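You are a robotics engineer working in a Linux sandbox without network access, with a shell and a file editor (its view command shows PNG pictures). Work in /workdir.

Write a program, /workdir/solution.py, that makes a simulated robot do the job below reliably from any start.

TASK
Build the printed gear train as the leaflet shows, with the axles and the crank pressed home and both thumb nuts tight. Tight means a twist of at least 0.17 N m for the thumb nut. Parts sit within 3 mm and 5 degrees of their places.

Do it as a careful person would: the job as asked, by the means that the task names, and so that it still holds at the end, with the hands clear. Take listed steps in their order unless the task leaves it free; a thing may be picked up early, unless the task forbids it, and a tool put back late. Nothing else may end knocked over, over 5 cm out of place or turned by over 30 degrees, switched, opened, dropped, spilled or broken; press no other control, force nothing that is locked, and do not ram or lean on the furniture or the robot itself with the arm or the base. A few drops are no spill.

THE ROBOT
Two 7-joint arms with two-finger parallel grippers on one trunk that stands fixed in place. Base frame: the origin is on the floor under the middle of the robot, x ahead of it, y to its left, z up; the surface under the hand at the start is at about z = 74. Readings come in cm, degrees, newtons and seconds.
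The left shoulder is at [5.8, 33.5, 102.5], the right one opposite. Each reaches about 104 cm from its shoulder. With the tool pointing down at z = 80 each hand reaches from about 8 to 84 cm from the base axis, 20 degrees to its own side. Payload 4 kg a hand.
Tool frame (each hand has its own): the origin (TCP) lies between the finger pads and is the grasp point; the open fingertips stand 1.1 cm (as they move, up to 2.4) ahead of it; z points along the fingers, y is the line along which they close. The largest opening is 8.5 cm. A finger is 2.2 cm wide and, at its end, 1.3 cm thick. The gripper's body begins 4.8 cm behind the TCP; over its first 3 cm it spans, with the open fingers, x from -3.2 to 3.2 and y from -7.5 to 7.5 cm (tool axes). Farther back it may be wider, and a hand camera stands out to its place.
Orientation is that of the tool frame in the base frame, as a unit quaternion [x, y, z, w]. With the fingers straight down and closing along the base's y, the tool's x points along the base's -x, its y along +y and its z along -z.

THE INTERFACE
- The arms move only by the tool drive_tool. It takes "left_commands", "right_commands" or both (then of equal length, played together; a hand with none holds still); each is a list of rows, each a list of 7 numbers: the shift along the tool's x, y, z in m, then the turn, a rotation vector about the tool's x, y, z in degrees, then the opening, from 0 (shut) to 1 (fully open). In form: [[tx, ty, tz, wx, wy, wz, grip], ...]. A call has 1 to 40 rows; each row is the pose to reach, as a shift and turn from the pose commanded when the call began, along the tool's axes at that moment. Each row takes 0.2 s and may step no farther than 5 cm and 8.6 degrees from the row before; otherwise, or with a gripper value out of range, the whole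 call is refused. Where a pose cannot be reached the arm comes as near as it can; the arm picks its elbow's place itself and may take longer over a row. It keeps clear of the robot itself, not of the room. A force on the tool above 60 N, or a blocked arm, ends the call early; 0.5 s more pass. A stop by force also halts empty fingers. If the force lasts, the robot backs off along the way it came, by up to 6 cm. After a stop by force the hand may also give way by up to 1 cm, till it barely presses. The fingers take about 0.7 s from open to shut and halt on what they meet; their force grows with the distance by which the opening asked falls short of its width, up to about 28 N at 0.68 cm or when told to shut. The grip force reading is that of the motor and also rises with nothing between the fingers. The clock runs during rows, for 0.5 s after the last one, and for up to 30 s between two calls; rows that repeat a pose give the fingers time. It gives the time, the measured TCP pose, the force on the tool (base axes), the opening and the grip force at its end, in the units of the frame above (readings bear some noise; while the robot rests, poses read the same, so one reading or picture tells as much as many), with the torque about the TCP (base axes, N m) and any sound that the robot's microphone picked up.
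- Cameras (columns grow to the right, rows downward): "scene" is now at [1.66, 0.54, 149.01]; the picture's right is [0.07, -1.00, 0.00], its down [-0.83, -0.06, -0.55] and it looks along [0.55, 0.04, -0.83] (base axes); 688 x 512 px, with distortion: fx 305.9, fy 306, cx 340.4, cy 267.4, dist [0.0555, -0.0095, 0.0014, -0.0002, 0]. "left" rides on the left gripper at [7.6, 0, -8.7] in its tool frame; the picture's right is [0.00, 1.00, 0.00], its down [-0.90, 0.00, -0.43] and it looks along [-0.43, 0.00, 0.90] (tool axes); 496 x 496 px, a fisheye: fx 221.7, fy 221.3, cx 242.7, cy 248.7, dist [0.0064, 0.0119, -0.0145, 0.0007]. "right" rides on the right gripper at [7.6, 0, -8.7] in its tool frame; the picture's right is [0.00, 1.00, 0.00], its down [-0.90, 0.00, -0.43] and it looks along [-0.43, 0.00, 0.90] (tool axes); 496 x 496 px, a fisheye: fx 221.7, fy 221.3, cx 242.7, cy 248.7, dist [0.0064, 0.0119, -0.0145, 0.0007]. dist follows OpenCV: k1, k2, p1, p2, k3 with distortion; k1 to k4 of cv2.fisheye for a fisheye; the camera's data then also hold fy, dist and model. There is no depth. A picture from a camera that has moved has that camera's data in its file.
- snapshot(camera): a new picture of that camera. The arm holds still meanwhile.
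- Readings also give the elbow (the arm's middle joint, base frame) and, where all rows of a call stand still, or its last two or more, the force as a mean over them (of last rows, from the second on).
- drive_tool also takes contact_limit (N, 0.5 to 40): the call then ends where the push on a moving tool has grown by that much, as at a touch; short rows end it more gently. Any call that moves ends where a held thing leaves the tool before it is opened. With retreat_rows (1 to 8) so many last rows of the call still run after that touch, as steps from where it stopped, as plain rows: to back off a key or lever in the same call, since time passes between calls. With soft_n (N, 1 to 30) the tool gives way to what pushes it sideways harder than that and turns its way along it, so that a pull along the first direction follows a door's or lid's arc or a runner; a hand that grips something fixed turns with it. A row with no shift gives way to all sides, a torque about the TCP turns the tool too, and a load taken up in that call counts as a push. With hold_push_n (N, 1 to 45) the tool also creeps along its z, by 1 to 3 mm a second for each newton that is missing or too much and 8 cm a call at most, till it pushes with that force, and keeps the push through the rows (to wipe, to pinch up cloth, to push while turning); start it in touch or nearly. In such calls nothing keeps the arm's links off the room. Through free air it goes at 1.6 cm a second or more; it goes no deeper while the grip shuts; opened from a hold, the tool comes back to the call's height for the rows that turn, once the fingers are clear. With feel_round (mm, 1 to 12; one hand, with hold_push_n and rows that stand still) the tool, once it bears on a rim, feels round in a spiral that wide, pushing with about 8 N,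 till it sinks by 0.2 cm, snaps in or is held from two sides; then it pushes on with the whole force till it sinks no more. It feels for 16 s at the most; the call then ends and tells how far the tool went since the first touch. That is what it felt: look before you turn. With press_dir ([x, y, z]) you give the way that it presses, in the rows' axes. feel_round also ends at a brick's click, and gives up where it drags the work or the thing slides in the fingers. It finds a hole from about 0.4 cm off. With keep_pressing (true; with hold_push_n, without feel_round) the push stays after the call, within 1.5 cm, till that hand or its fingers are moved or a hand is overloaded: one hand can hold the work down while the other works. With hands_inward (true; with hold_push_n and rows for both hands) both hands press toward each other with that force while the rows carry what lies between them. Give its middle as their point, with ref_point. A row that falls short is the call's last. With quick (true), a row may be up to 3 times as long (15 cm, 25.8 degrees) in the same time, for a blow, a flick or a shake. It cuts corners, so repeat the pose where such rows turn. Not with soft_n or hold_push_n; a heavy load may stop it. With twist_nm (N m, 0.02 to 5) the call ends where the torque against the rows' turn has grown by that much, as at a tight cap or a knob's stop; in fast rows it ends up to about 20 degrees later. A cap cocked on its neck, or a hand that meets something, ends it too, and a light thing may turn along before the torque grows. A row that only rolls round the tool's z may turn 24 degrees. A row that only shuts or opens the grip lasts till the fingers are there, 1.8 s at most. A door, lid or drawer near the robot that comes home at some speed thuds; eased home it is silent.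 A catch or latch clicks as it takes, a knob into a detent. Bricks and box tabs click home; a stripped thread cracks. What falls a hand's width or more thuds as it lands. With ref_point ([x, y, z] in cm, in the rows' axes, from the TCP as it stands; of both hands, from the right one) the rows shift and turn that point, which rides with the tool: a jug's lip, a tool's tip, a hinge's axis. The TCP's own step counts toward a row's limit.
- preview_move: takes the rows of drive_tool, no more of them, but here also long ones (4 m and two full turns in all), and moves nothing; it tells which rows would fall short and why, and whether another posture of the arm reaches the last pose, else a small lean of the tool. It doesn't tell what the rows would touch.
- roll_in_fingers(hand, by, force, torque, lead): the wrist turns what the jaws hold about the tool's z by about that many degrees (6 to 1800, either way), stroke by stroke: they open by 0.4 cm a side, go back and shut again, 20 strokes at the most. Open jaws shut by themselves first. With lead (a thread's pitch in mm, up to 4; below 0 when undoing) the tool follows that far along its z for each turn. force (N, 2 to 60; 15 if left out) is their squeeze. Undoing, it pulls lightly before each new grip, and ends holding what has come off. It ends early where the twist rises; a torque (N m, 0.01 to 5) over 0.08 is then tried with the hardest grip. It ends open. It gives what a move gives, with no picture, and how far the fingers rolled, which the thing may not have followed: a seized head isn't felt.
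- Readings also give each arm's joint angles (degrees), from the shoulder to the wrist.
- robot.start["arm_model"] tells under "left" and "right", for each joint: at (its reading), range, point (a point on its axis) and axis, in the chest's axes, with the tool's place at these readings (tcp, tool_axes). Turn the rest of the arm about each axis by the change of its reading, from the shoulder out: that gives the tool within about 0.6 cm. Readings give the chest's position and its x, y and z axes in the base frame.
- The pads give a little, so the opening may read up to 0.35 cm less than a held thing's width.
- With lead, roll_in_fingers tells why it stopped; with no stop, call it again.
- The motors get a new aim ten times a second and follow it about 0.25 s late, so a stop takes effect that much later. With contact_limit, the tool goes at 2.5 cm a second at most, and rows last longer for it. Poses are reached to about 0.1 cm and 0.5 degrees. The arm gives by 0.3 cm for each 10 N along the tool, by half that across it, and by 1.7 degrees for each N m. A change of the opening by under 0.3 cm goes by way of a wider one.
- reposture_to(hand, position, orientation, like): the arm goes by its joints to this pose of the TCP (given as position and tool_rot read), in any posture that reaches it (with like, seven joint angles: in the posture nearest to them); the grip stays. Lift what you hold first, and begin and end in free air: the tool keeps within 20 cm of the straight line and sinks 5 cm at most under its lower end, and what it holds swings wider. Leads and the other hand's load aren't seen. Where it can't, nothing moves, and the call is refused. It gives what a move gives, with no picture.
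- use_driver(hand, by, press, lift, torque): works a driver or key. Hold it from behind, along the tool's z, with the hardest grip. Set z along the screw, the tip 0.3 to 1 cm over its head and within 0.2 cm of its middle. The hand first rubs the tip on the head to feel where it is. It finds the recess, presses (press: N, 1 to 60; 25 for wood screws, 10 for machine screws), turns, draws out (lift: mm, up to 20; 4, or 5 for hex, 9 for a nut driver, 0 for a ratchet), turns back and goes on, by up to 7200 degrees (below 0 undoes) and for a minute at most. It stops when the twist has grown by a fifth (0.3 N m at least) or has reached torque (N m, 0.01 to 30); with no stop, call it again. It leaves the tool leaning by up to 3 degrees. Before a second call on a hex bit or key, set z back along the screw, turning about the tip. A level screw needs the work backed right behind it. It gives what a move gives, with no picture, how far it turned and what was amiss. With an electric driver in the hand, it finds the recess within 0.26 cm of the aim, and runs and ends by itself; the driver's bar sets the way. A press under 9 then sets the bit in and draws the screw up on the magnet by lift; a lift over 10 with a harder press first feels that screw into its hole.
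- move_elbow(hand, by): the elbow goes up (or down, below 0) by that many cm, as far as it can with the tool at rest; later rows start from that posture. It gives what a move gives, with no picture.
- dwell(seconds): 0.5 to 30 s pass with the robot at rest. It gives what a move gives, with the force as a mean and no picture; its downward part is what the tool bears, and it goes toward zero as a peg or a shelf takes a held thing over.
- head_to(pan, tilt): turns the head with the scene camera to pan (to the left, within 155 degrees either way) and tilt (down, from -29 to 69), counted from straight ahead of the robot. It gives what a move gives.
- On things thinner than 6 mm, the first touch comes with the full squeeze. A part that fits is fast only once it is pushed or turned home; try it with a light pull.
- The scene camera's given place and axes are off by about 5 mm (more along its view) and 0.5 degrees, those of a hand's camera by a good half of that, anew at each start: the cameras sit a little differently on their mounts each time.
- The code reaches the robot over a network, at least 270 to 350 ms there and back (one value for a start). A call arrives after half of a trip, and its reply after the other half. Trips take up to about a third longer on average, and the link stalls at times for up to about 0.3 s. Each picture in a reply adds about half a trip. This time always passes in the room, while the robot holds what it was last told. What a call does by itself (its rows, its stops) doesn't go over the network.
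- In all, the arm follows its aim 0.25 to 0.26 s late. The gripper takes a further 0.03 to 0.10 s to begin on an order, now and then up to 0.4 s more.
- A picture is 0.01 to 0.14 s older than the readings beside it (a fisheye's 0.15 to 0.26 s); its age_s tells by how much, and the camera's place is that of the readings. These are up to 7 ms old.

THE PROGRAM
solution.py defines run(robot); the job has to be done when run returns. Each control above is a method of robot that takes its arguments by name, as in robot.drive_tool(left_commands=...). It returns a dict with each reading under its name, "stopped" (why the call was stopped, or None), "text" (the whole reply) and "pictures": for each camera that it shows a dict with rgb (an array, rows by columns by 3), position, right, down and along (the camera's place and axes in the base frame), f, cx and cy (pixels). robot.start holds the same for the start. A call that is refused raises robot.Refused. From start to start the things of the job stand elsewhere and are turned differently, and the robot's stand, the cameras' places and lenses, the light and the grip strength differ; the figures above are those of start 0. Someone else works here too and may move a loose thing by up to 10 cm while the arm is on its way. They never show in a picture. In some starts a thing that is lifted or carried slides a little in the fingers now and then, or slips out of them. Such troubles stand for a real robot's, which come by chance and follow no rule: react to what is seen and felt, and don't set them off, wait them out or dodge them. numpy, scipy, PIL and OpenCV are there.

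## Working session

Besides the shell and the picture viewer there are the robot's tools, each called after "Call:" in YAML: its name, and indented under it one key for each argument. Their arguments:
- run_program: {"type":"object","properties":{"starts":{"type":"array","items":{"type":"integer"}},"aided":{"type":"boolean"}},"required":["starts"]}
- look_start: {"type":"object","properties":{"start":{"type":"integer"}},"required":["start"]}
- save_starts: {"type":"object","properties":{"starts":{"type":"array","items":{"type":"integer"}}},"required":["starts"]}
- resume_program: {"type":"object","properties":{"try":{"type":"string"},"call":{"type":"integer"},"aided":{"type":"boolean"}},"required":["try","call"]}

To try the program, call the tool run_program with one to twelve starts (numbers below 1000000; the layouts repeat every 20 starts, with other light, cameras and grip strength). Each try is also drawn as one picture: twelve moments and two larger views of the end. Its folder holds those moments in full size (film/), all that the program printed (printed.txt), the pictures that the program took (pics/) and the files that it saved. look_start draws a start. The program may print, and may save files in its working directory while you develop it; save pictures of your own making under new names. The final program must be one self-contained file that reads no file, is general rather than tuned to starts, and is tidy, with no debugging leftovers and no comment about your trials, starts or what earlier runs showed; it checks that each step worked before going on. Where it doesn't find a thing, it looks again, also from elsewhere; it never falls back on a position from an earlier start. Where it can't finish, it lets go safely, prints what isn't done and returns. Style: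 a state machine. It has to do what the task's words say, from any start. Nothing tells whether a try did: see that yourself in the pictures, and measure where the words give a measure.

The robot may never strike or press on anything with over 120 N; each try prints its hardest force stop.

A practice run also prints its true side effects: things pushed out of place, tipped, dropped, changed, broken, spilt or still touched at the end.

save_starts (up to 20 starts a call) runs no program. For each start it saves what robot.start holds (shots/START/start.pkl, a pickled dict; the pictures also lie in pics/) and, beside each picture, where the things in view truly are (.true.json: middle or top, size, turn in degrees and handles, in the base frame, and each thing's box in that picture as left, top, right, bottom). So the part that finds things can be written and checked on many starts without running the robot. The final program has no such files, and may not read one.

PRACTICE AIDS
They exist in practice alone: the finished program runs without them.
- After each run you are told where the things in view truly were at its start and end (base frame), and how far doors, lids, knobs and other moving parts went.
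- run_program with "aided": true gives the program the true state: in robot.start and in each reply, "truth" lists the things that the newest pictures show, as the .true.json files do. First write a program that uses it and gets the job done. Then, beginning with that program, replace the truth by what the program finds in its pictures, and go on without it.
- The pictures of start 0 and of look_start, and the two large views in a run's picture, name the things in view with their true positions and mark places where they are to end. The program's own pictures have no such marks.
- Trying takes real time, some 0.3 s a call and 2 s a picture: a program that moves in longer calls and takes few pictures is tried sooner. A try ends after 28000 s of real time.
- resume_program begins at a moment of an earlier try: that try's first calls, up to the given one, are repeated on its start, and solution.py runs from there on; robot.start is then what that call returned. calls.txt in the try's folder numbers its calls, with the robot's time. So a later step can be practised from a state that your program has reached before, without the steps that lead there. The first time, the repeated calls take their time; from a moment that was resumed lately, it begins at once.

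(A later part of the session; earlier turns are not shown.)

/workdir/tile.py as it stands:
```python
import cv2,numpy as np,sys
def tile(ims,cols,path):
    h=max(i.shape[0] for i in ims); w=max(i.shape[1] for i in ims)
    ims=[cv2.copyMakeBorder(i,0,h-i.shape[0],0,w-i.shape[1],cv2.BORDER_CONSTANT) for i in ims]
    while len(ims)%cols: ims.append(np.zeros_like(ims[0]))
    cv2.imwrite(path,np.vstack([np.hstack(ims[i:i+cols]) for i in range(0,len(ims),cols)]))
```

```bash
cd /workdir; ls; cat explib.py; cat cam.py; cat sh.py; cat pr.sh
```

```text
ba0.npy
ba0.py
cam.py
explib.py
orth.py
pics
pin.py
pr.sh
runs
sh.py
shots
solution.py
start0
tile.py
v
import numpy as np, time, pickle
from scipy.spatial.transform import Rotation as Rot
np.set_printoptions(precision=2,suppress=True,linewidth=200)
DOWN=Rot.from_quat([0,1,0,0])
def ori(yaw,pitch=0): return Rot.from_euler('z',yaw,degrees=True)*Rot.from_euler('y',-pitch,degrees=True)*DOWN
def tip(w): return np.sqrt(5.71**2-(w/2-0.49)**2)-3.27
SHOTS=[]
class Arm:
    def __init__(s,robot,h):
        s.rb=robot; s.h=h; s.r=robot.start; s.p,s.R=s.pos,s.rot; s.var=0.05**2
        s.g=0 if s.r[h+'_grasp_force']>10 else min(1,s.width/8.5); s.var=0.3**2 if s.r['time_s']>0 else s.var
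    pos=property(lambda s:np.array(s.r[s.h+'_position']))
    rot=property(lambda s:Rot.from_quat(s.r[s.h+'_tool_rot']))
    F=property(lambda s:np.array(s.r[s.h+'_contact_force']))
    width=property(lambda s:s.r[s.h+'_gripper_width'])
    def show(s,tag,t0):
        r=s.r
        ex=[l for l in r['text'].split('\n') if not l.startswith(('time_s','left_','right_','chest','head','stopped in')) and 'joints allow' not in l]
        if tag: print(f"{tag:7s} dt={r['time_s']-t0:.1f} p={s.pos} e={s.pos-s.p} er={(s.rot*s.R.inv()).as_rotvec(degrees=True).round(1)} F={s.F} M={r[s.h+'_moment']} w={s.width}",(r['stopped'] or '')[28:110],ex or '')
        elif ex or r['stopped']: print('  !',r['stopped'],ex)
    def go(s,p=None,R=None,g=None,hold=0,step=4,n=None,tag='',free=True,**kw):
        p=s.p if p is None else np.array(p,float); R=s.R if R is None else R
        if g is not None: s.g=g
        d=s.R.inv().apply(p-s.p); w=(s.R.inv()*R).as_rotvec(degrees=True)
        roll=np.linalg.norm(d)<1e-6 and np.hypot(w[0],w[1])<1e-6
        n=n or int(max(1,np.ceil(np.linalg.norm(d)/step),np.ceil(np.linalg.norm(w)/(20 if roll else 8))))
        rows=[list(d*k/n/100)+list(w*k/n)+[s.g] for k in list(range(1,n+1))+[n]*hold]
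        t0=s.rb.t if hasattr(s.rb,'t') else 0
        s.r=s.rb.drive_tool(**{s.h+'_commands':rows},**kw); s.p,s.R=p,R; s.rb.t=s.r['time_s']
        s.show(tag,t0)
        if 'out of reach' in s.r['text']: raise RuntimeError('reach')
        if s.r['stopped'] or 'hold_push_n' in kw or 'soft_n' in kw:
            s.p=s.pos-[0,0,0.05*max(0,s.F[2])]; s.R=s.rot; s.var=0.3**2
        elif free and np.linalg.norm(s.F)<2.5:
            L=np.linalg.norm(d); s.var+=(0.002*L)**2
            m=(0.05 if hold>=2 or L/n<1 else 0.25)**2; k=s.var/(s.var+m)
            s.p=s.p+k*(s.pos-s.p); s.var*=1-k
            s.R=Rot.from_rotvec(max(k,0.3)*(s.rot*s.R.inv()).as_rotvec())*s.R
        return s.r
    def rel(s,d,**kw): return s.go(s.p+np.array(d,float),**kw)
    def up(s,z,**kw): return s.go([s.p[0],s.p[1],z],step=2.5,**kw)
    def snap(s,tag='',cam=None):
        cam=cam or s.h
        r=s.rb.snapshot(camera=cam); p=dict(r['pictures'][cam]); p['tag']=tag; p['hand']=cam; p['truth']=r.get('truth')
        p['tcp']=s.pos; p['quat']=s.rot.as_quat(); p['width']=s.width
        SHOTS.append(p); print('snap',len(SHOTS)-1,tag); return p
    def truth(s,*names):
        p=s.snap('truth'); print('   ',[(t['name'].split()[-1],t['centre'],t['yaw'],t['tilt']) for t in p['truth'] if any(n in t['name'] for n in names) and abs(t['centre'][0]-42.8)<3 and -9<t['centre'][1]<18])
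def hole(i): return np.array([42.84+(i-2)*3.75*0.0027,4.765+(2-i)*3.75])
def run(robot):
    class P: pass
    rb=P(); rb.start=robot.start; rb.t=robot.start['time_s']
    for n in ('drive_tool','snapshot','dwell','roll_in_fingers','preview_move'): setattr(rb,n,getattr(robot,n))
    L,R=Arm(rb,'left'),Arm(rb,'right'); t=time.time()
    try: go(L,R)
    finally: pickle.dump(SHOTS,open('shots.pkl','wb')); print('real',time.time()-t)
def pick(a,xy,ztip,w,yaw,pre=1.4):
    a.go([*xy,88],ori(yaw),g=min(1,(w+pre)/8.5)); a.go([*xy,ztip+tip(w)+2.5],ori(yaw),hold=2); a.go([*xy,ztip+tip(w)],ori(yaw),hold=1,step=0.9)
    a.go(g=0,hold=1,tag='grip',free=False); off=a.rot.inv().apply([*(np.array(xy)-a.pos[:2]),0]); off[1]=0; off[2]=a.pos[2]
    a.rel([0,0,2],step=1); a.up(88); return off
def over(a,xy,z,off,yaw):
    o=ori(yaw).apply([off[0],0,0]); t=np.array(xy)-o[:2]
    a.go([*t,88.5],ori(yaw)); a.go([*t,z+1],ori(yaw),hold=2); a.go([*t,z],ori(yaw),hold=1,step=0.9,tag='over'); a.snap('over'); return t
import numpy as np, cv2, pickle, json
def project(p,P):
    P=np.asarray(P,float)
    R=np.array([p['right'],p['down'],p['along']],float)
    Q=(P-np.asarray(p['position']))@R.T
    d=p['dist']
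    if p['model']=='fisheye':
        r=np.hypot(Q[...,0],Q[...,1])+1e-12
        th=np.arctan2(r,Q[...,2]); t2=th*th
        td=th*(1+t2*(d[0]+t2*(d[1]+t2*(d[2]+t2*d[3]))))
        x=Q[...,0]/r*td; y=Q[...,1]/r*td
    else:
        a=Q[...,0]/Q[...,2]; b=Q[...,1]/Q[...,2]; r2=a*a+b*b
        k=1+r2*(d[0]+r2*(d[1]+r2*d[4]))
        x=a*k+2*d[2]*a*b+d[3]*(r2+2*a*a); y=b*k+d[2]*(r2+2*b*b)+2*d[3]*a*b
    return np.stack([p['cx']+p['f']*x,p['cy']+p['fy']*y],-1)
def ortho(p,x0,x1,y0,y1,z,s):
    xs=np.arange(x1,x0,-1/s); ys=np.arange(y1,y0,-1/s)
    X,Y=np.meshgrid(xs,ys,indexing='ij')
    uv=project(p,np.stack([X,Y,np.full_like(X,z)],-1)).astype(np.float32)
    return cv2.remap(p['rgb'],uv[...,0],uv[...,1],cv2.INTER_CUBIC)
def load(path):
    p=json.load(open(path.replace('.png','.json')))
    p={k:(np.array(v) if isinstance(v,list) else v) for k,v in p.items()}
    p['rgb']=cv2.imread(path)[...,::-1].copy()
    return p
import sys,glob; sys.path.insert(0,'/workdir')
from tile import *; from pin import *
def shots(run): return pickle.load(open(glob.glob(f'/workdir/runs/{run}_*/shots.pkl')[0],'rb'))
def show(S,idx,cols=4,box=(130,360,153,333),f=2.6,out='/workdir/v/a.png'):
    ims=[]
    for i in idx:
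        im=cv2.resize(S[i]['rgb'][box[0]:box[1],box[2]:box[3],::-1],None,fx=f,fy=f,interpolation=cv2.INTER_CUBIC); cv2.putText(im,f"{i} {S[i]['tag']}",(5,20),0,.7,(0,0,255),2); ims.append(im)
    tile(ims,cols,out)
#!/bin/bash
d=$(ls -d runs/$1_* | head -1)
sed 's/  */ /g; s/\[ /[/g; s/)*: the force on the tool changed by as much as was asked[^[]*/TOUCH /; s/)*: it sank and bears again[^[]*/SANK /; s/the \(left\|right\) tool went since the first touch: //' $d/printed.txt | cut -c1-${2:-600}
```

```bash
cd /workdir; cat ba0.py; cat orth.py; cat pin.py; cat tile.py; ls runs/009_start0; tail -c 3000 solution.py
```

```text
from cam import *
from scipy.optimize import least_squares
from scipy.spatial.transform import Rotation as Rot
from scipy.ndimage import gaussian_filter1d
np.set_printoptions(precision=3,suppress=True,linewidth=200)
def corr(p,d):
    R=np.array([p['right'],p['down'],p['along']]).T
    q=dict(p); q['position']=p['position']+R@d[:3]
    R2=R@Rot.from_rotvec(d[3:6],degrees=True).as_matrix()
    q['right'],q['down'],q['along']=R2.T
    return q
def edges(img,uv,n,reach):
    s=np.arange(-reach-2,reach+2.01,0.25)
    P=(uv[:,None]+s[None,:,None]*n[:,None]).astype(np.float32)
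    pr=cv2.remap(img,P[...,0],P[...,1],cv2.INTER_CUBIC)
    g=gaussian_filter1d(pr,2.5,axis=1,order=1)*4
    g=g[:,7:-7]; s=s[7:-7]
    k=np.clip(g.argmax(1),1,len(s)-2); i=np.arange(len(k))
    a,b,c=g[i,k-1],g[i,k],g[i,k+1]
    ok=(b>a)&(b>c)
    return s[k]+0.25*0.5*(a-c)/np.minimum(a-2*b+c,-1e-6), b*ok
def base_pts(b,g):
    z,pitch,r,L,W,c=g
    a=np.radians(np.arange(0,360,20)); P=[];N=[]
    for i in range(5):
        n=np.c_[np.cos(a),np.sin(a),0*a]; P.append(n*r+[(i-2)*pitch,0,z]); N.append(n)
    t=np.linspace(-.47,.47,30)
    for s in(1,-1):
        P.append(np.c_[t*L+c,0*t+s*W/2,0*t+z]); N.append(np.tile([0,-s,0],(30,1)))
    t=np.linspace(-.42,.42,10)
    for s in(1,-1):
        P.append(np.c_[0*t+s*L/2+c,t*W,0*t+z]); N.append(np.tile([-s,0,0],(10,1)))
    R=Rot.from_euler('z',b[2],degrees=True)
    return R.apply(np.vstack(P))+[b[0],b[1],0],R.apply(np.vstack(N))
if __name__=='__main__':
  S=pickle.load(open('runs/005_start0/shots.pkl','rb'))
  S+=pickle.load(open('runs/006_start0/shots.pkl','rb'))[:4]; views=list(range(10))+list(range(28,35))+[41,42,43,44]
  x=np.r_[np.zeros(12),42.8,4.7,-90,75.9,3.6,0.42,26.4,6.0,0]
  for it,reach in enumerate([12,8,5,3,2,1.5,1.5]):
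    obs=[]
    for i in views:
        p=S[i]; k=0 if p['hand']=='left' else 6; q=corr(p,x[k:k+6])
        P,N=base_pts(x[12:15],x[15:]); uv=project(q,P)
        T=np.cross(N,[0,0,1]); t=project(q,P+.01*T)-uv; n=np.c_[-t[:,1],t[:,0]]; n/=np.linalg.norm(n,axis=1)[:,None]
        n*=np.sign(((project(q,P+.01*N)-uv)*n).sum(1))[:,None]
        img=p['rgb'].astype(np.float32).mean(2)
        d,st=edges(img,uv,n,reach)
        ok=(st>10)&(uv[:,1]<280)&(np.hypot(uv[:,0]-243,uv[:,1]-248)<225)
        ok[90:]&=((q['position']-P)*N).sum(1)[90:]>0
        obs.append((p,k,ok,uv+d[:,None]*n,n))
    def res(x):
        P,_=base_pts(x[12:15],x[15:])
        return np.concatenate([((project(corr(p,x[k:k+6]),P[ok])-m[ok])*n[ok]).sum(1) for p,k,ok,m,n in obs])
    r=least_squares(res,x,loss='cauchy',f_scale=max(.3,reach/6)); x=r.x
    print(reach,len(r.fun),np.median(abs(r.fun)),x)
  k=0
  for i,o in zip(views,obs):
    n=o[2].sum(); print(i,n,np.median(abs(r.fun[k:k+n])).round(3)); k+=n
  np.save('ba0.npy',x)
  for i in views[:3]+views[-3:]:
    p=S[i]; Rt=Rot.from_quat(p['quat']); print(Rt.inv().apply(p['position']-p['tcp']),Rt.inv().apply([p['right'],p['down'],p['along']]).ravel())
from sh import *
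from ba0 import corr
X=np.load('/workdir/ba0.npy')
def cal(p): return corr(p,X[:6] if p['hand']=='left' else X[6:12])
def grid(p,x0,x1,y0,y1,z,s,step=1):
    o=ortho(p,x0,x1,y0,y1,z,s)[...,::-1].copy()
    for x in np.arange(np.ceil(x0),x1,step):
        for y in np.arange(np.ceil(y0),y1,step):
            cv2.circle(o,(int((y1-y)*s),int((x1-x)*s)),1,(255,0,0),-1)
        cv2.putText(o,'%g'%x,(0,int((x1-x)*s)+4),0,.4,(255,0,0),1)
    for y in np.arange(np.ceil(y0),y1,step): cv2.putText(o,'%g'%y,(int((y1-y)*s)-8,10),0,.4,(255,0,0),1)
    return o
from cam import *
def pinhole(p,target,fov_cm,size,up=(0,0,1)):
    c=np.asarray(p['position']); a=np.asarray(target,float)-c; d=np.linalg.norm(a); a/=d
    r=np.cross(a,up); r/=np.linalg.norm(r); dn=np.cross(a,r)
    w,h=size
    u=(np.arange(w)-w/2)*fov_cm/w; v=(np.arange(h)-h/2)*fov_cm/w
    U,V=np.meshgrid(u,v)
    P=np.asarray(target)+U[...,None]*r+V[...,None]*dn
    uv=project(p,P).astype(np.float32)
    return cv2.remap(p['rgb'],uv[...,0],uv[...,1],cv2.INTER_CUBIC)
import cv2,numpy as np,sys
def tile(ims,cols,path):
    h=max(i.shape[0] for i in ims); w=max(i.shape[1] for i in ims)
    ims=[cv2.copyMakeBorder(i,0,h-i.shape[0],0,w-i.shape[1],cv2.BORDER_CONSTANT) for i in ims]
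    while len(ims)%cols: ims.append(np.zeros_like(ims[0]))
    cv2.imwrite(path,np.vstack([np.hstack(ims[i:i+cols]) for i in range(0,len(ims),cols)]))
calls.txt
film
film.png
pics
printed.txt
shots.pkl
solution.py
) for t in p['truth'] if any(n in t['name'] for n in names) and abs(t['centre'][0]-42.8)<3 and -9<t['centre'][1]<18])
def hole(i): return np.array([42.84+(i-2)*3.75*0.0027,4.765+(2-i)*3.75])
def run(robot):
    class P: pass
    rb=P(); rb.start=robot.start; rb.t=robot.start['time_s']
    for n in ('drive_tool','snapshot','dwell','roll_in_fingers','preview_move'): setattr(rb,n,getattr(robot,n))
    L,R=Arm(rb,'left'),Arm(rb,'right'); t=time.time()
    try: go(L,R)
    finally: pickle.dump(SHOTS,open('shots.pkl','wb')); print('real',time.time()-t)
def pick(a,xy,ztip,w,yaw,pre=1.4):
    a.go([*xy,88],ori(yaw),g=min(1,(w+pre)/8.5)); a.go([*xy,ztip+tip(w)+2.5],ori(yaw),hold=2); a.go([*xy,ztip+tip(w)],ori(yaw),hold=1,step=0.9)
    a.go(g=0,hold=1,tag='grip',free=False); off=a.rot.inv().apply([*(np.array(xy)-a.pos[:2]),0]); off[1]=0; off[2]=a.pos[2]
    a.rel([0,0,2],step=1); a.up(88); return off
def over(a,xy,z,off,yaw):
    o=ori(yaw).apply([off[0],0,0]); t=np.array(xy)-o[:2]
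    a.go([*t,88.5],ori(yaw)); a.go([*t,z+1],ori(yaw),hold=2); a.go([*t,z],ori(yaw),hold=1,step=0.9,tag='over'); a.snap('over'); return t
def mesh(a,t,zs,yaw):
    for k,d in enumerate((0,4.5,9,13.5,18,2,7,11)):
        if k: a.go([*t,zs+1.05],ori(yaw+last)); a.go([*t,zs+1.05],ori(yaw+d))
        last=d
        a.go([*t,zs-0.3],ori(yaw+d),step=0.2,contact_limit=2.5,tag='m%g'%d)
        if a.pos[2]<zs+0.3: return
def go(L,R):
    R.go(hold=2);L.go(hold=2)
    R.go([*hole(1),88],ori(-90),g=0.45); R.go([*hole(1),80.15],hold=2,step=2); R.go(g=0,hold=1,free=False,tag='grip')
    mesh(R,hole(1),79.3,-90); R.go(g=0.45,hold=1); R.up(88,hold=2); R.truth('axle','pinion','double')
    for a,xy,zt,w,yaw,i,zb in ((L,(47.3,27.4),75.0,2.8,90,2,0.9),(R,(57.2,-28.8),75.0,2.8,-90,3,1.8),(L,(56.8,27.5),74.15,5.3,90,4,2.7)):
        (R if a is L else L).go([45,-30 if a is L else 35,98],ori(-45 if a is L else 45))
        off=pick(a,xy,zt,w,yaw); t=over(a,hole(i),off[2]+6.75+0.3,off,yaw)
        a.rel([0,0,-1.3],n=13,contact_limit=2,tag='touch')
        if a.r['stopped']: a.go(hold=3,hold_push_n=8,feel_round=4,tag='feel'); a.up(a.pos[2]+0.5)
        mesh(a,t,off[2]+1.95+zb,yaw); a.snap('down')
        a.go(g=(w+1)/8.5,hold=1); a.up(88,hold=2); a.truth('axle','pinion','double','output')
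    for xy,i in (((50.4,19.0),-1.2),((64.8,25.9),5.2)):
        off=pick(L,xy,75.8,1.6,90); t=over(L,hole(i),off[2]+7.9+0.3,off,90)
        L.rel([0,0,-1.3],n=13,contact_limit=2,tag='touch')
        if L.r['stopped']: L.go(hold=3,hold_push_n=8,feel_round=4,tag='feel')
        L.go([*t,off[2]+1.95-0.3],ori(90),step=0.4,contact_limit=4,tag='down')
        L.go(g=0.3,hold=1); L.up(88,hold=2)
    for y in (18,10,2): L.go([42.84,y,86],ori(90),g=0.8,hold=3); L.snap('axles')
    L.truth('axle','pillar','pinion')
    off=pick(L,(64.07,3.65),75.0,2.2,89.47); L.snap('bridge')
    t=over(L,hole(2),off[2]+6.45+0.4,off,90.16)
    L.rel([0,0,-2.7],n=27,contact_limit=2,tag='touch'); L.snap('touch'); L.truth('axle','bridge','pinion')
```

View /workdir/runs/009_start0/film.png

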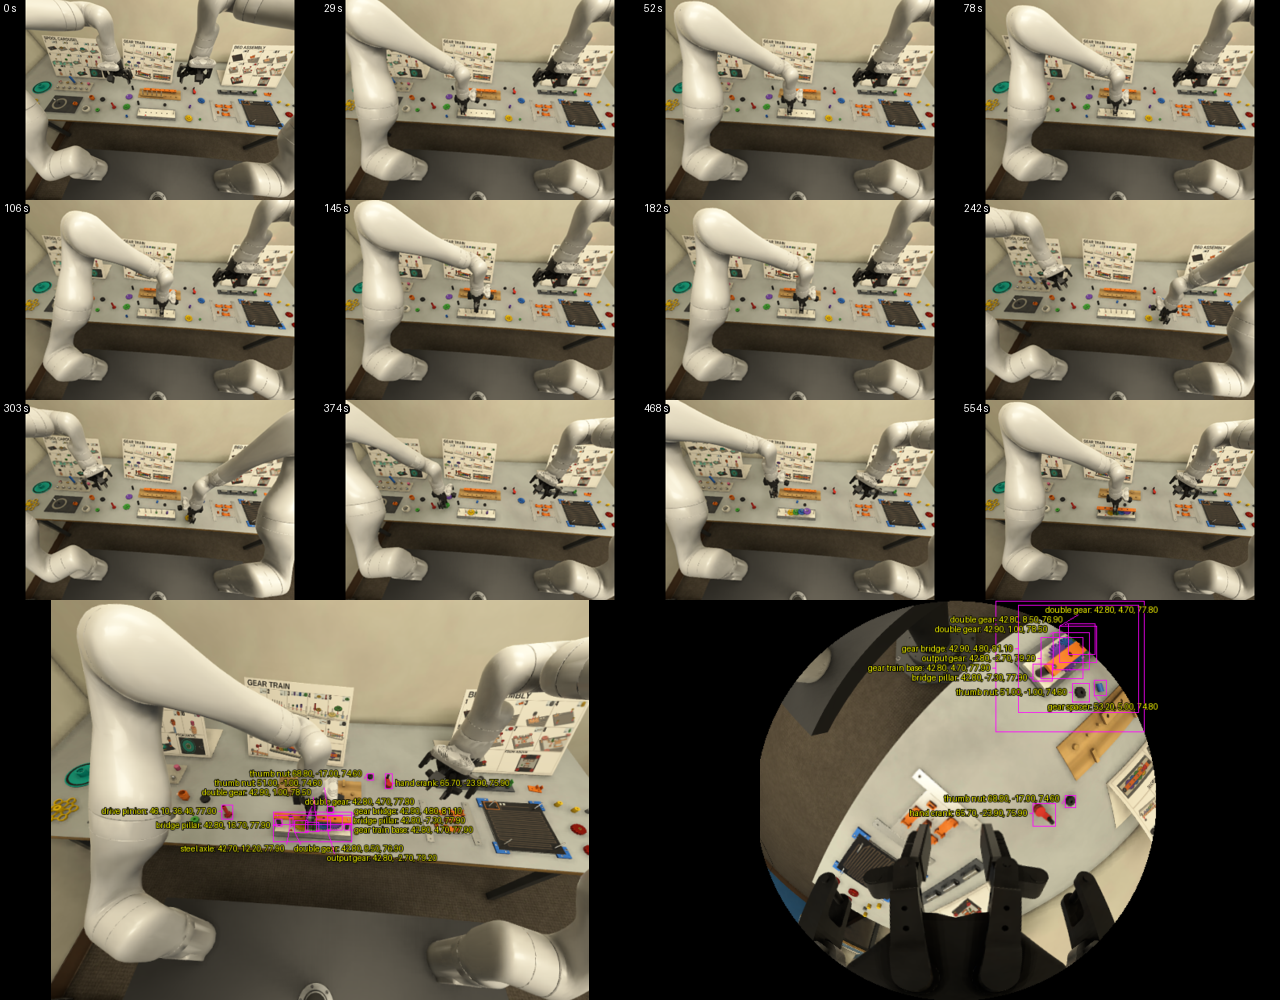

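```bash
cd /workdir; ./pr.sh 008 330 | tail -90; cat runs/008_start0/solution.py | tail -32
```

```text
grip dt=1.5 p=[59.13 16.71 80.74] e=[0.02 0. 0. ] er=[0.1 -0. 0.5] F=[0.6 -1.4 1.2] M=[0.02, -0.01, 0.02] w=0.8 
over dt=1.5 p=[42.86 12.25 82.44] e=[0.04 -0.02 -0.05] er=[0.1 -0.1 0. ] F=[-0.5 0.2 0.3] M=[0.0, -0.01, 0.02] w=0.8 
snap 0 over
touch dt=3.0 p=[42.77 12.31 81.9 ] e=[-0.06 0.04 0.43] er=[0.1 -0.1 0.2] F=[0.4 -0.9 0. ] M=[0.0, 0.0, 0.03] w=0.8 TOUCH 
feel dt=3.7 p=[42.79 12.23 81.21] e=[0.02 -0.08 -0.69] er=[0.4 0.2 -0.2] F=[0.7 0.1 0.6] M=[-0.03, -0.02, -0.02] w=0.8 SANK ['[0.04, -0.08, -0.57]', 'heard: snap']
grip dt=1.6 p=[59.13 13.01 80.68] e=[0.04 -0.06 -0.03] er=[0. 0. 0.] F=[0. 0.6 -0.1] M=[0.02, 0.03, 0.01] w=0.8 
over dt=1.5 p=[42.78 8.44 82.39] e=[-0.05 0.01 -0.04] er=[0. 0. 0.] F=[0.8 -0.4 -0.6] M=[0.02, -0.03, -0.01] w=0.8 
snap 1 over
touch dt=2.6 p=[42.88 8.36 82.14] e=[0.07 -0.07 0.72] er=[0. 0. 0.] F=[-0.3 0. 0.1] M=[0.04, 0.03, -0.01] w=0.8 TOUCH 
feel dt=3.3 p=[42.87 8.31 81.17] e=[-0.01 -0.05 -0.97] er=[0.3 0.8 -0.2] F=[0.8 -0.8 0.1] M=[0.0, 0.02, -0.02] w=0.8 SANK ['[0.0, -0.04, -0.94]', 'heard: snap']
grip dt=1.7 p=[59.1 9.46 80.72] e=[0.04 -0.03 -0.02] er=[0.1 0.1 0. ] F=[0.8 0. -0.5] M=[0.01, 0.0, 0.05] w=0.77 
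over dt=1.6 p=[42.85 4.67 82.52] e=[0.01 -0.06 0.05] er=[0.1 0.1 0. ] F=[0.9 -0.3 -0.3] M=[-0.01, -0.02, 0.0] w=0.77 
snap 2 over
touch dt=2.8 p=[42.86 4.77 82.09] e=[0.02 0.06 0.6 ] er=[-0.1 0.2 0. ] F=[-1.9 0. -1. ] M=[-0.01, 0.06, -0.02] w=0.77 TOUCH 
feel dt=3.9 p=[42.8 4.69 81.17] e=[-0.06 -0.08 -0.92] er=[0.5 -0.5 -0. ] F=[-0.1 -0.4 0.3] M=[-0.02, 0.03, 0.03] w=0.77 SANK ['[-0.07, -0.07, -0.65]', 'heard: snap']
grip dt=1.5 p=[59.01 6. 80.7 ] e=[0.02 0.07 -0.02] er=[0.1 -0.1 0. ] F=[0.3 -0.8 -0.6] M=[0.03, 0.0, 0.06] w=0.79 
over dt=1.5 p=[42.81 1.04 82.49] e=[-0.04 -0.07 0.04] er=[-0.2 0.1 0. ] F=[-0.6 0.4 0.1] M=[0.02, 0.0, 0.0] w=0.79 
snap 3 over
touch dt=3.4 p=[42.82 1.12 81.83] e=[-0.02 0.03 0.37] er=[-0.2 0.1 0. ] F=[0.1 -0.9 -1. ] M=[0.02, 0.01, -0.02] w=0.79 TOUCH 
feel dt=7.4 p=[42.88 0.92 81.16] e=[0.06 -0.2 -0.67] er=[0.4 0.4 0.2] F=[-0.7 -0.2 -0.6] M=[-0.05, 0.02, 0.04] w=0.79 SANK ['[0.04, -0.19, -0.55]', 'heard: snap']
grip dt=1.5 p=[58.96 2.29 80.76] e=[0.02 -0.01 0.02] er=[0.1 0. -0.1] F=[-0.5 0.2 0.9] M=[0.0, -0.03, 0.0] w=0.8 
over dt=1.5 p=[42.86 -2.75 82.49] e=[-0. -0.01 -0.02] er=[0.1 -0.1 0.4] F=[0.7 -0.6 -0.4] M=[0.02, -0.02, 0.01] w=0.8 
snap 4 over
touch dt=3.2 p=[42.8 -2.77 81.93] e=[-0.06 -0.02 0.43] er=[0.1 -0.1 0.3] F=[-0.5 -0.2 0.1] M=[0.0, 0.0, 0.03] w=0.8 TOUCH 
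feel dt=3.8 p=[42.87 -2.86 81.25] e=[0.07 -0.09 -0.68] er=[0.7 0.4 -0.3] F=[0.4 1.1 -0.4] M=[-0.01, -0.01, 0.0] w=0.8 SANK ['[0.0, -0.08, -0.58]', 'heard: snap']
snap 5 truth
 [('axle', [42.8, 12.2, 77.9], 89.0, 1), ('axle', [42.8, 8.4, 77.9], 91.0, 1), ('axle', [42.8, 4.7, 77.9], 88.0, 0), ('axle', [42.8, 0.9, 77.9], 92.0, 2)]
snap 6 axles
snap 7 axles
grip dt=1.5 p=[39.34 25.39 76.84] e=[0.02 -0.01 0.01] er=[0.1 0.1 0. ] F=[0.3 0.1 -0.9] M=[-0.04, -0.01, -0.01] w=1.62 
over dt=1.5 p=[42.89 1.16 83.87] e=[0.04 0.15 -0.02] er=[0.1 0.1 0.1] F=[0.1 -0.2 -0.6] M=[-0.01, -0.02, 0.01] w=1.62 
snap 8 over
touch dt=2.3 p=[42.92 1.11 83.63] e=[0.06 0.05 1.05] er=[0.1 0.1 0.1] F=[-0.1 0.5 0.4] M=[0.02, 0.0, -0.01] w=1.62 TOUCH 
feel dt=18.9 p=[42.94 0.95 78.86] e=[0.02 -0.16 -4.75] er=[0.1 1.7 0.1] F=[-0.5 0.4 0.2] M=[0.04, 0.01, 0.0] w=1.62 SANK ['[-0.03, -0.07, -4.77]']
down dt=1.5 p=[42.88 0.93 78.86] e=[0.03 -0.08 0.37] er=[0.1 1.1 0.2] F=[-0.4 0.1 -1.4] M=[-0.03, -0.03, 0.0] w=1.62 TOUCH 
snap 9 truth
 [('spacer', [42.9, 1.0, 76.9], 86.0, 0), ('axle', [42.8, 12.2, 77.9], 89.0, 1), ('axle', [42.8, 8.4, 77.9], 91.0, 1), ('axle', [42.8, 4.7, 77.9], 88.0, 0), ('axle', [42.9, 1.0, 77.9], 98.0, 2)]
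grip dt=1.9 p=[46.26 36.43 80.27] e=[0.1 0.02 0.03] er=[-0. 0.1 0. ] F=[0.4 -0.5 0.5] M=[0.01, 0.03, 0.0] w=1.41 
over dt=1.5 p=[42.85 12.36 87.26] e=[0.03 0.07 -0.06] er=[0.4 -0.2 0. ] F=[0.5 -0.4 -0.1] M=[0.04, 0.0, -0.01] w=1.41 
snap 10 over
touch dt=2.6 p=[42.85 12.36 87.06] e=[0.02 0.04 1.06] er=[0.3 -0.2 0. ] F=[-0.2 -0.5 0.8] M=[0.0, -0.01, 0.02] w=1.41 TOUCH 
feel dt=9.7 p=[42.78 12.09 82.29] e=[-0.07 -0.27 -4.73] er=[0.4 0.2 -0.2] F=[0.1 -0.4 -0.1] M=[0.03, 0.03, 0.01] w=1.41 SANK ['[-0.16, -0.21, -4.76]']
down dt=1.3 p=[42.79 12.11 82.29] e=[-0.03 -0.18 0.37] er=[0.7 0.2 -0.2] F=[-0.1 0.8 0.6] M=[0.09, 0.03, 0.0] w=1.41 TOUCH 
snap 11 truth
 [('pinion', [42.8, 12.2, 79.0], -116.0, 0), ('spacer', [42.9, 1.0, 76.9], 86.0, 0), ('axle', [42.8, 12.2, 77.9], 90.0, 1), ('axle', [42.8, 8.4, 77.9], 91.0, 1), ('axle', [42.8, 4.7, 77.9], 88.0, 0), ('axle', [42.9, 1.0, 77.9], 98.0, 2)]
grip dt=1.5 p=[40.74 -25.81 76.77] e=[-0.04 0.05 0.13] er=[-0.2 -0.2 0.1] F=[0.1 0.3 0.7] M=[-0.03, -0.03, -0.02] w=1.61 
over dt=1.5 p=[42.83 4.88 83.75] e=[-0.01 0.02 -0.07] er=[0.2 0.1 -0.1] F=[-0.4 0. 0. ] M=[0.02, 0.0, 0.0] w=1.61 
snap 12 over
touch dt=2.3 p=[42.91 4.88 83.47] e=[0.07 0.02 0.98] er=[-0.4 -0. -0. ] F=[-0.2 0.1 -0.3] M=[0.04, -0.03, -0.02] w=1.61 TOUCH 
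feel dt=5.1 p=[42.84 4.82 78.76] e=[-0.07 -0.06 -4.71] er=[0.1 0.1 0.1] F=[-0.4 0.2 -0.4] M=[-0.06, -0.04, -0.01] w=1.61 SANK ['[-0.07, -0.11, -4.6]']
down dt=1.5 p=[42.85 4.84 78.76] e=[0.01 -0.02 0.34] er=[-0.2 0.1 -0. ] F=[-0.6 -0.1 -0.1] M=[0.0, 0.03, 0.03] w=1.61 TOUCH 
snap 13 down
snap 14 truth
 [('pinion', [42.8, 12.2, 79.0], -116.0, 0), ('spacer', [42.8, 4.8, 76.4], 161.0, 0), ('spacer', [42.9, 1.0, 76.9], 86.0, 0), ('axle', [42.8, 12.2, 77.9], 90.0, 1), ('axle', [42.8, 8.4, 77.9], 91.0, 1), ('axle', [42.9, 4.8, 77.9], 88.0, 3), ('axle', [42.9, 1.0, 77.9], 98.0, 2)]
grip dt=1.6 p=[50.45 -19.54 77.32] e=[0.04 -0.02 -0.05] er=[0.1 0. -0. ] F=[0.6 0.5 0. ] M=[-0.01, 0.02, 0.02] w=1.62 
over dt=1.5 p=[42.9 -2.72 84.4 ] e=[0.04 0.05 0.03] er=[0.2 0. -0. ] F=[0.2 -0.6 -1.3] M=[0.01, 0.04, 0.0] w=1.62 
snap 15 over
touch dt=2.6 p=[42.89 -2.74 83.99] e=[0.02 0.02 0.91] er=[0.1 0. -0. ] F=[-0.8 -0.6 0.6] M=[0.03, 0.0, -0.01] w=1.62 TOUCH 
feel dt=5.4 p=[42.85 -2.82 79.32] e=[-0.04 -0.08 -4.64] er=[-0.6 0.2 0. ] F=[0.2 0.2 0.6] M=[0.0, 0.02, 0.0] w=1.62 SANK ['[-0.12, -0.11, -4.57]']
down dt=1.5 p=[42.86 -2.82 79.32] e=[-0. -0.05 0.35] er=[-0.3 0.2 -0. ] F=[0.5 0.1 0.4] M=[0.01, 0.01, 0.01] w=1.62 TOUCH 
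snap 16 down
snap 17 truth
 [('pinion', [42.8, 12.2, 79.0], -116.0, 0), ('spacer', [42.8, 4.8, 76.4], 161.0, 0), ('spacer', [42.9, 1.0, 76.9], 86.0, 0), ('spacer', [42.8, -2.7, 77.4], 162.0, 0), ('axle', [42.8, 12.2, 77.9], 90.0, 1), ('axle', [42.8, 8.4, 77.9], 91.0, 1), ('axle', [42.9, 4.8, 77.9], 88.0, 2), ('axle', [42.9, 1.0, 77.9], 98.0, 2)]
grip dt=1.7 p=[41.1 -18.17 77.34] e=[0. 0.02 -0. ] er=[0.1 0.1 0.1] F=[-0.5 -0.3 0.7] M=[-0.03, -0.01, 0.01] w=2.92 
over dt=1.5 p=[42.87 8.52 84.23] e=[0.04 -0.02 -0.16] er=[-0.1 -0.2 -0. ] F=[1. -0.7 -0.2] M=[-0.01, -0.02, -0.05] w=2.92 
snap 18 over
touch dt=4.1 p=[42.79 8.47 82.89] e=[-0.05 -0.07 -0.14] er=[-0.1 -0.2 -0. ] F=[0.7 -0.7 -0.6] M=[0.0, -0.01, 0.02] w=2.92 
down dt=2.7 p=[42.85 8.49 80.99] e=[0.02 -0.05 2. ] er=[-0.1 -0.2 -0. ] F=[-0.4 0.2 -1. ] M=[0.01, 0.02, -0.02] w=2.92 TOUCH 
snap 19 down
snap 20 truth
 [('pinion', [42.8, 12.2, 79.0], -116.0, 0), ('gear', [42.8, 8.4, 77.7], 60.0, 3), ('spacer', [42.8, 4.8, 76.4], 161.0, 0), ('spacer', [42.9, 1.0, 76.9], 86.0, 0), ('spacer', [42.8, -2.7, 77.4], 162.0, 0), ('axle', [42.8, 12.2, 77.9], 90.0, 1), ('axle', [42.8, 8.4, 77.9], 91.0, 1), ('axle', [42.9, 4.8, 77.9], 88.0, 2), ('axle', 
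real 445.9975209236145
def pick(a,xy,ztip,w,yaw,pre=1.4):
    a.go([*xy,88],ori(yaw),g=min(1,(w+pre)/8.5)); a.go([*xy,ztip+tip(w)+2.5],ori(yaw),hold=2); a.go([*xy,ztip+tip(w)],ori(yaw),hold=1,step=0.9)
    a.go(g=0,hold=1,tag='grip',free=False); off=a.rot.inv().apply([*(np.array(xy)-a.pos[:2]),0]); off[1]=0; off[2]=a.pos[2]
    a.rel([0,0,2],step=1); a.up(88); return off
def over(a,xy,z,off,yaw):
    o=ori(yaw).apply([off[0],0,0]); t=np.array(xy)-o[:2]
    a.go([*t,88.5],ori(yaw)); a.go([*t,z+1],ori(yaw),hold=2); a.go([*t,z],ori(yaw),hold=1,step=0.9,tag='over'); a.snap('over'); return t
def go(L,R):
    R.go([45,-30,105])
    ax=[(59.1,16.7),(59.07,13.1),(59.03,9.5),(58.98,5.9),(58.93,2.3)]
    for i in range(5):
        off=pick(L,ax[i],78.3,0.8,90)
        over(L,hole(i),off[2]+1.45+0.3,off,90)
        L.rel([0,0,-1],n=10,contact_limit=3,tag='touch')
        L.go(hold=3,hold_push_n=17,feel_round=4,tag='feel')
        L.go(g=0.25,hold=1); L.up(86,hold=2)
    L.truth('axle')
    for y in (12,4): L.go([42.84,y,85],ori(90),g=0.8,hold=3); L.snap('axles')
    # blue spacer, pinion with the left hand
    for xy,zt,w,yaw,i,zb,lo in (((39.3,25.4),74.4,1.6,90,3,0,0),((46.1,36.4),77.8,1.5,90,0,0,0)):
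        off=pick(L,xy,zt,w,yaw); t=over(L,hole(i),off[2]+6.75+0.3,off,90)
        L.rel([0,0,-1.3],n=13,contact_limit=2,tag='touch')
        if L.r['stopped']: L.go(hold=3,hold_push_n=8,feel_round=4,tag='feel')
        L.go([*t,off[2]+1.95-0.3],ori(90),step=0.3,contact_limit=4,tag='down')
        L.go(g=(w+1)/8.5,hold=1); L.up(88,hold=2); L.truth('axle','spacer','pinion')
    L.go([45,35,98],ori(45))
    for xy,zt,w,yaw,i,zb in (((40.8,-25.9),74.15,1.6,-90,2,0),((50.4,-19.5),75,1.6,-90,4,0),((41.1,-18.2),75.0,2.8,-90,1,0)):
        off=pick(R,xy,zt,w,yaw); t=over(R,hole(i),off[2]+6.75+0.3,off,-90)
        R.rel([0,0,-1.3],n=13,contact_limit=2,tag='touch')
        if R.r['stopped']: R.go(hold=3,hold_push_n=8,feel_round=4,tag='feel')
        R.go([*t,off[2]+1.95-0.3],ori(-90),step=0.3,contact_limit=4,tag='down'); R.snap('down')
        R.go(g=(w+1)/8.5,hold=1); R.up(88,hold=2); R.truth('axle','spacer','pinion','double')
```

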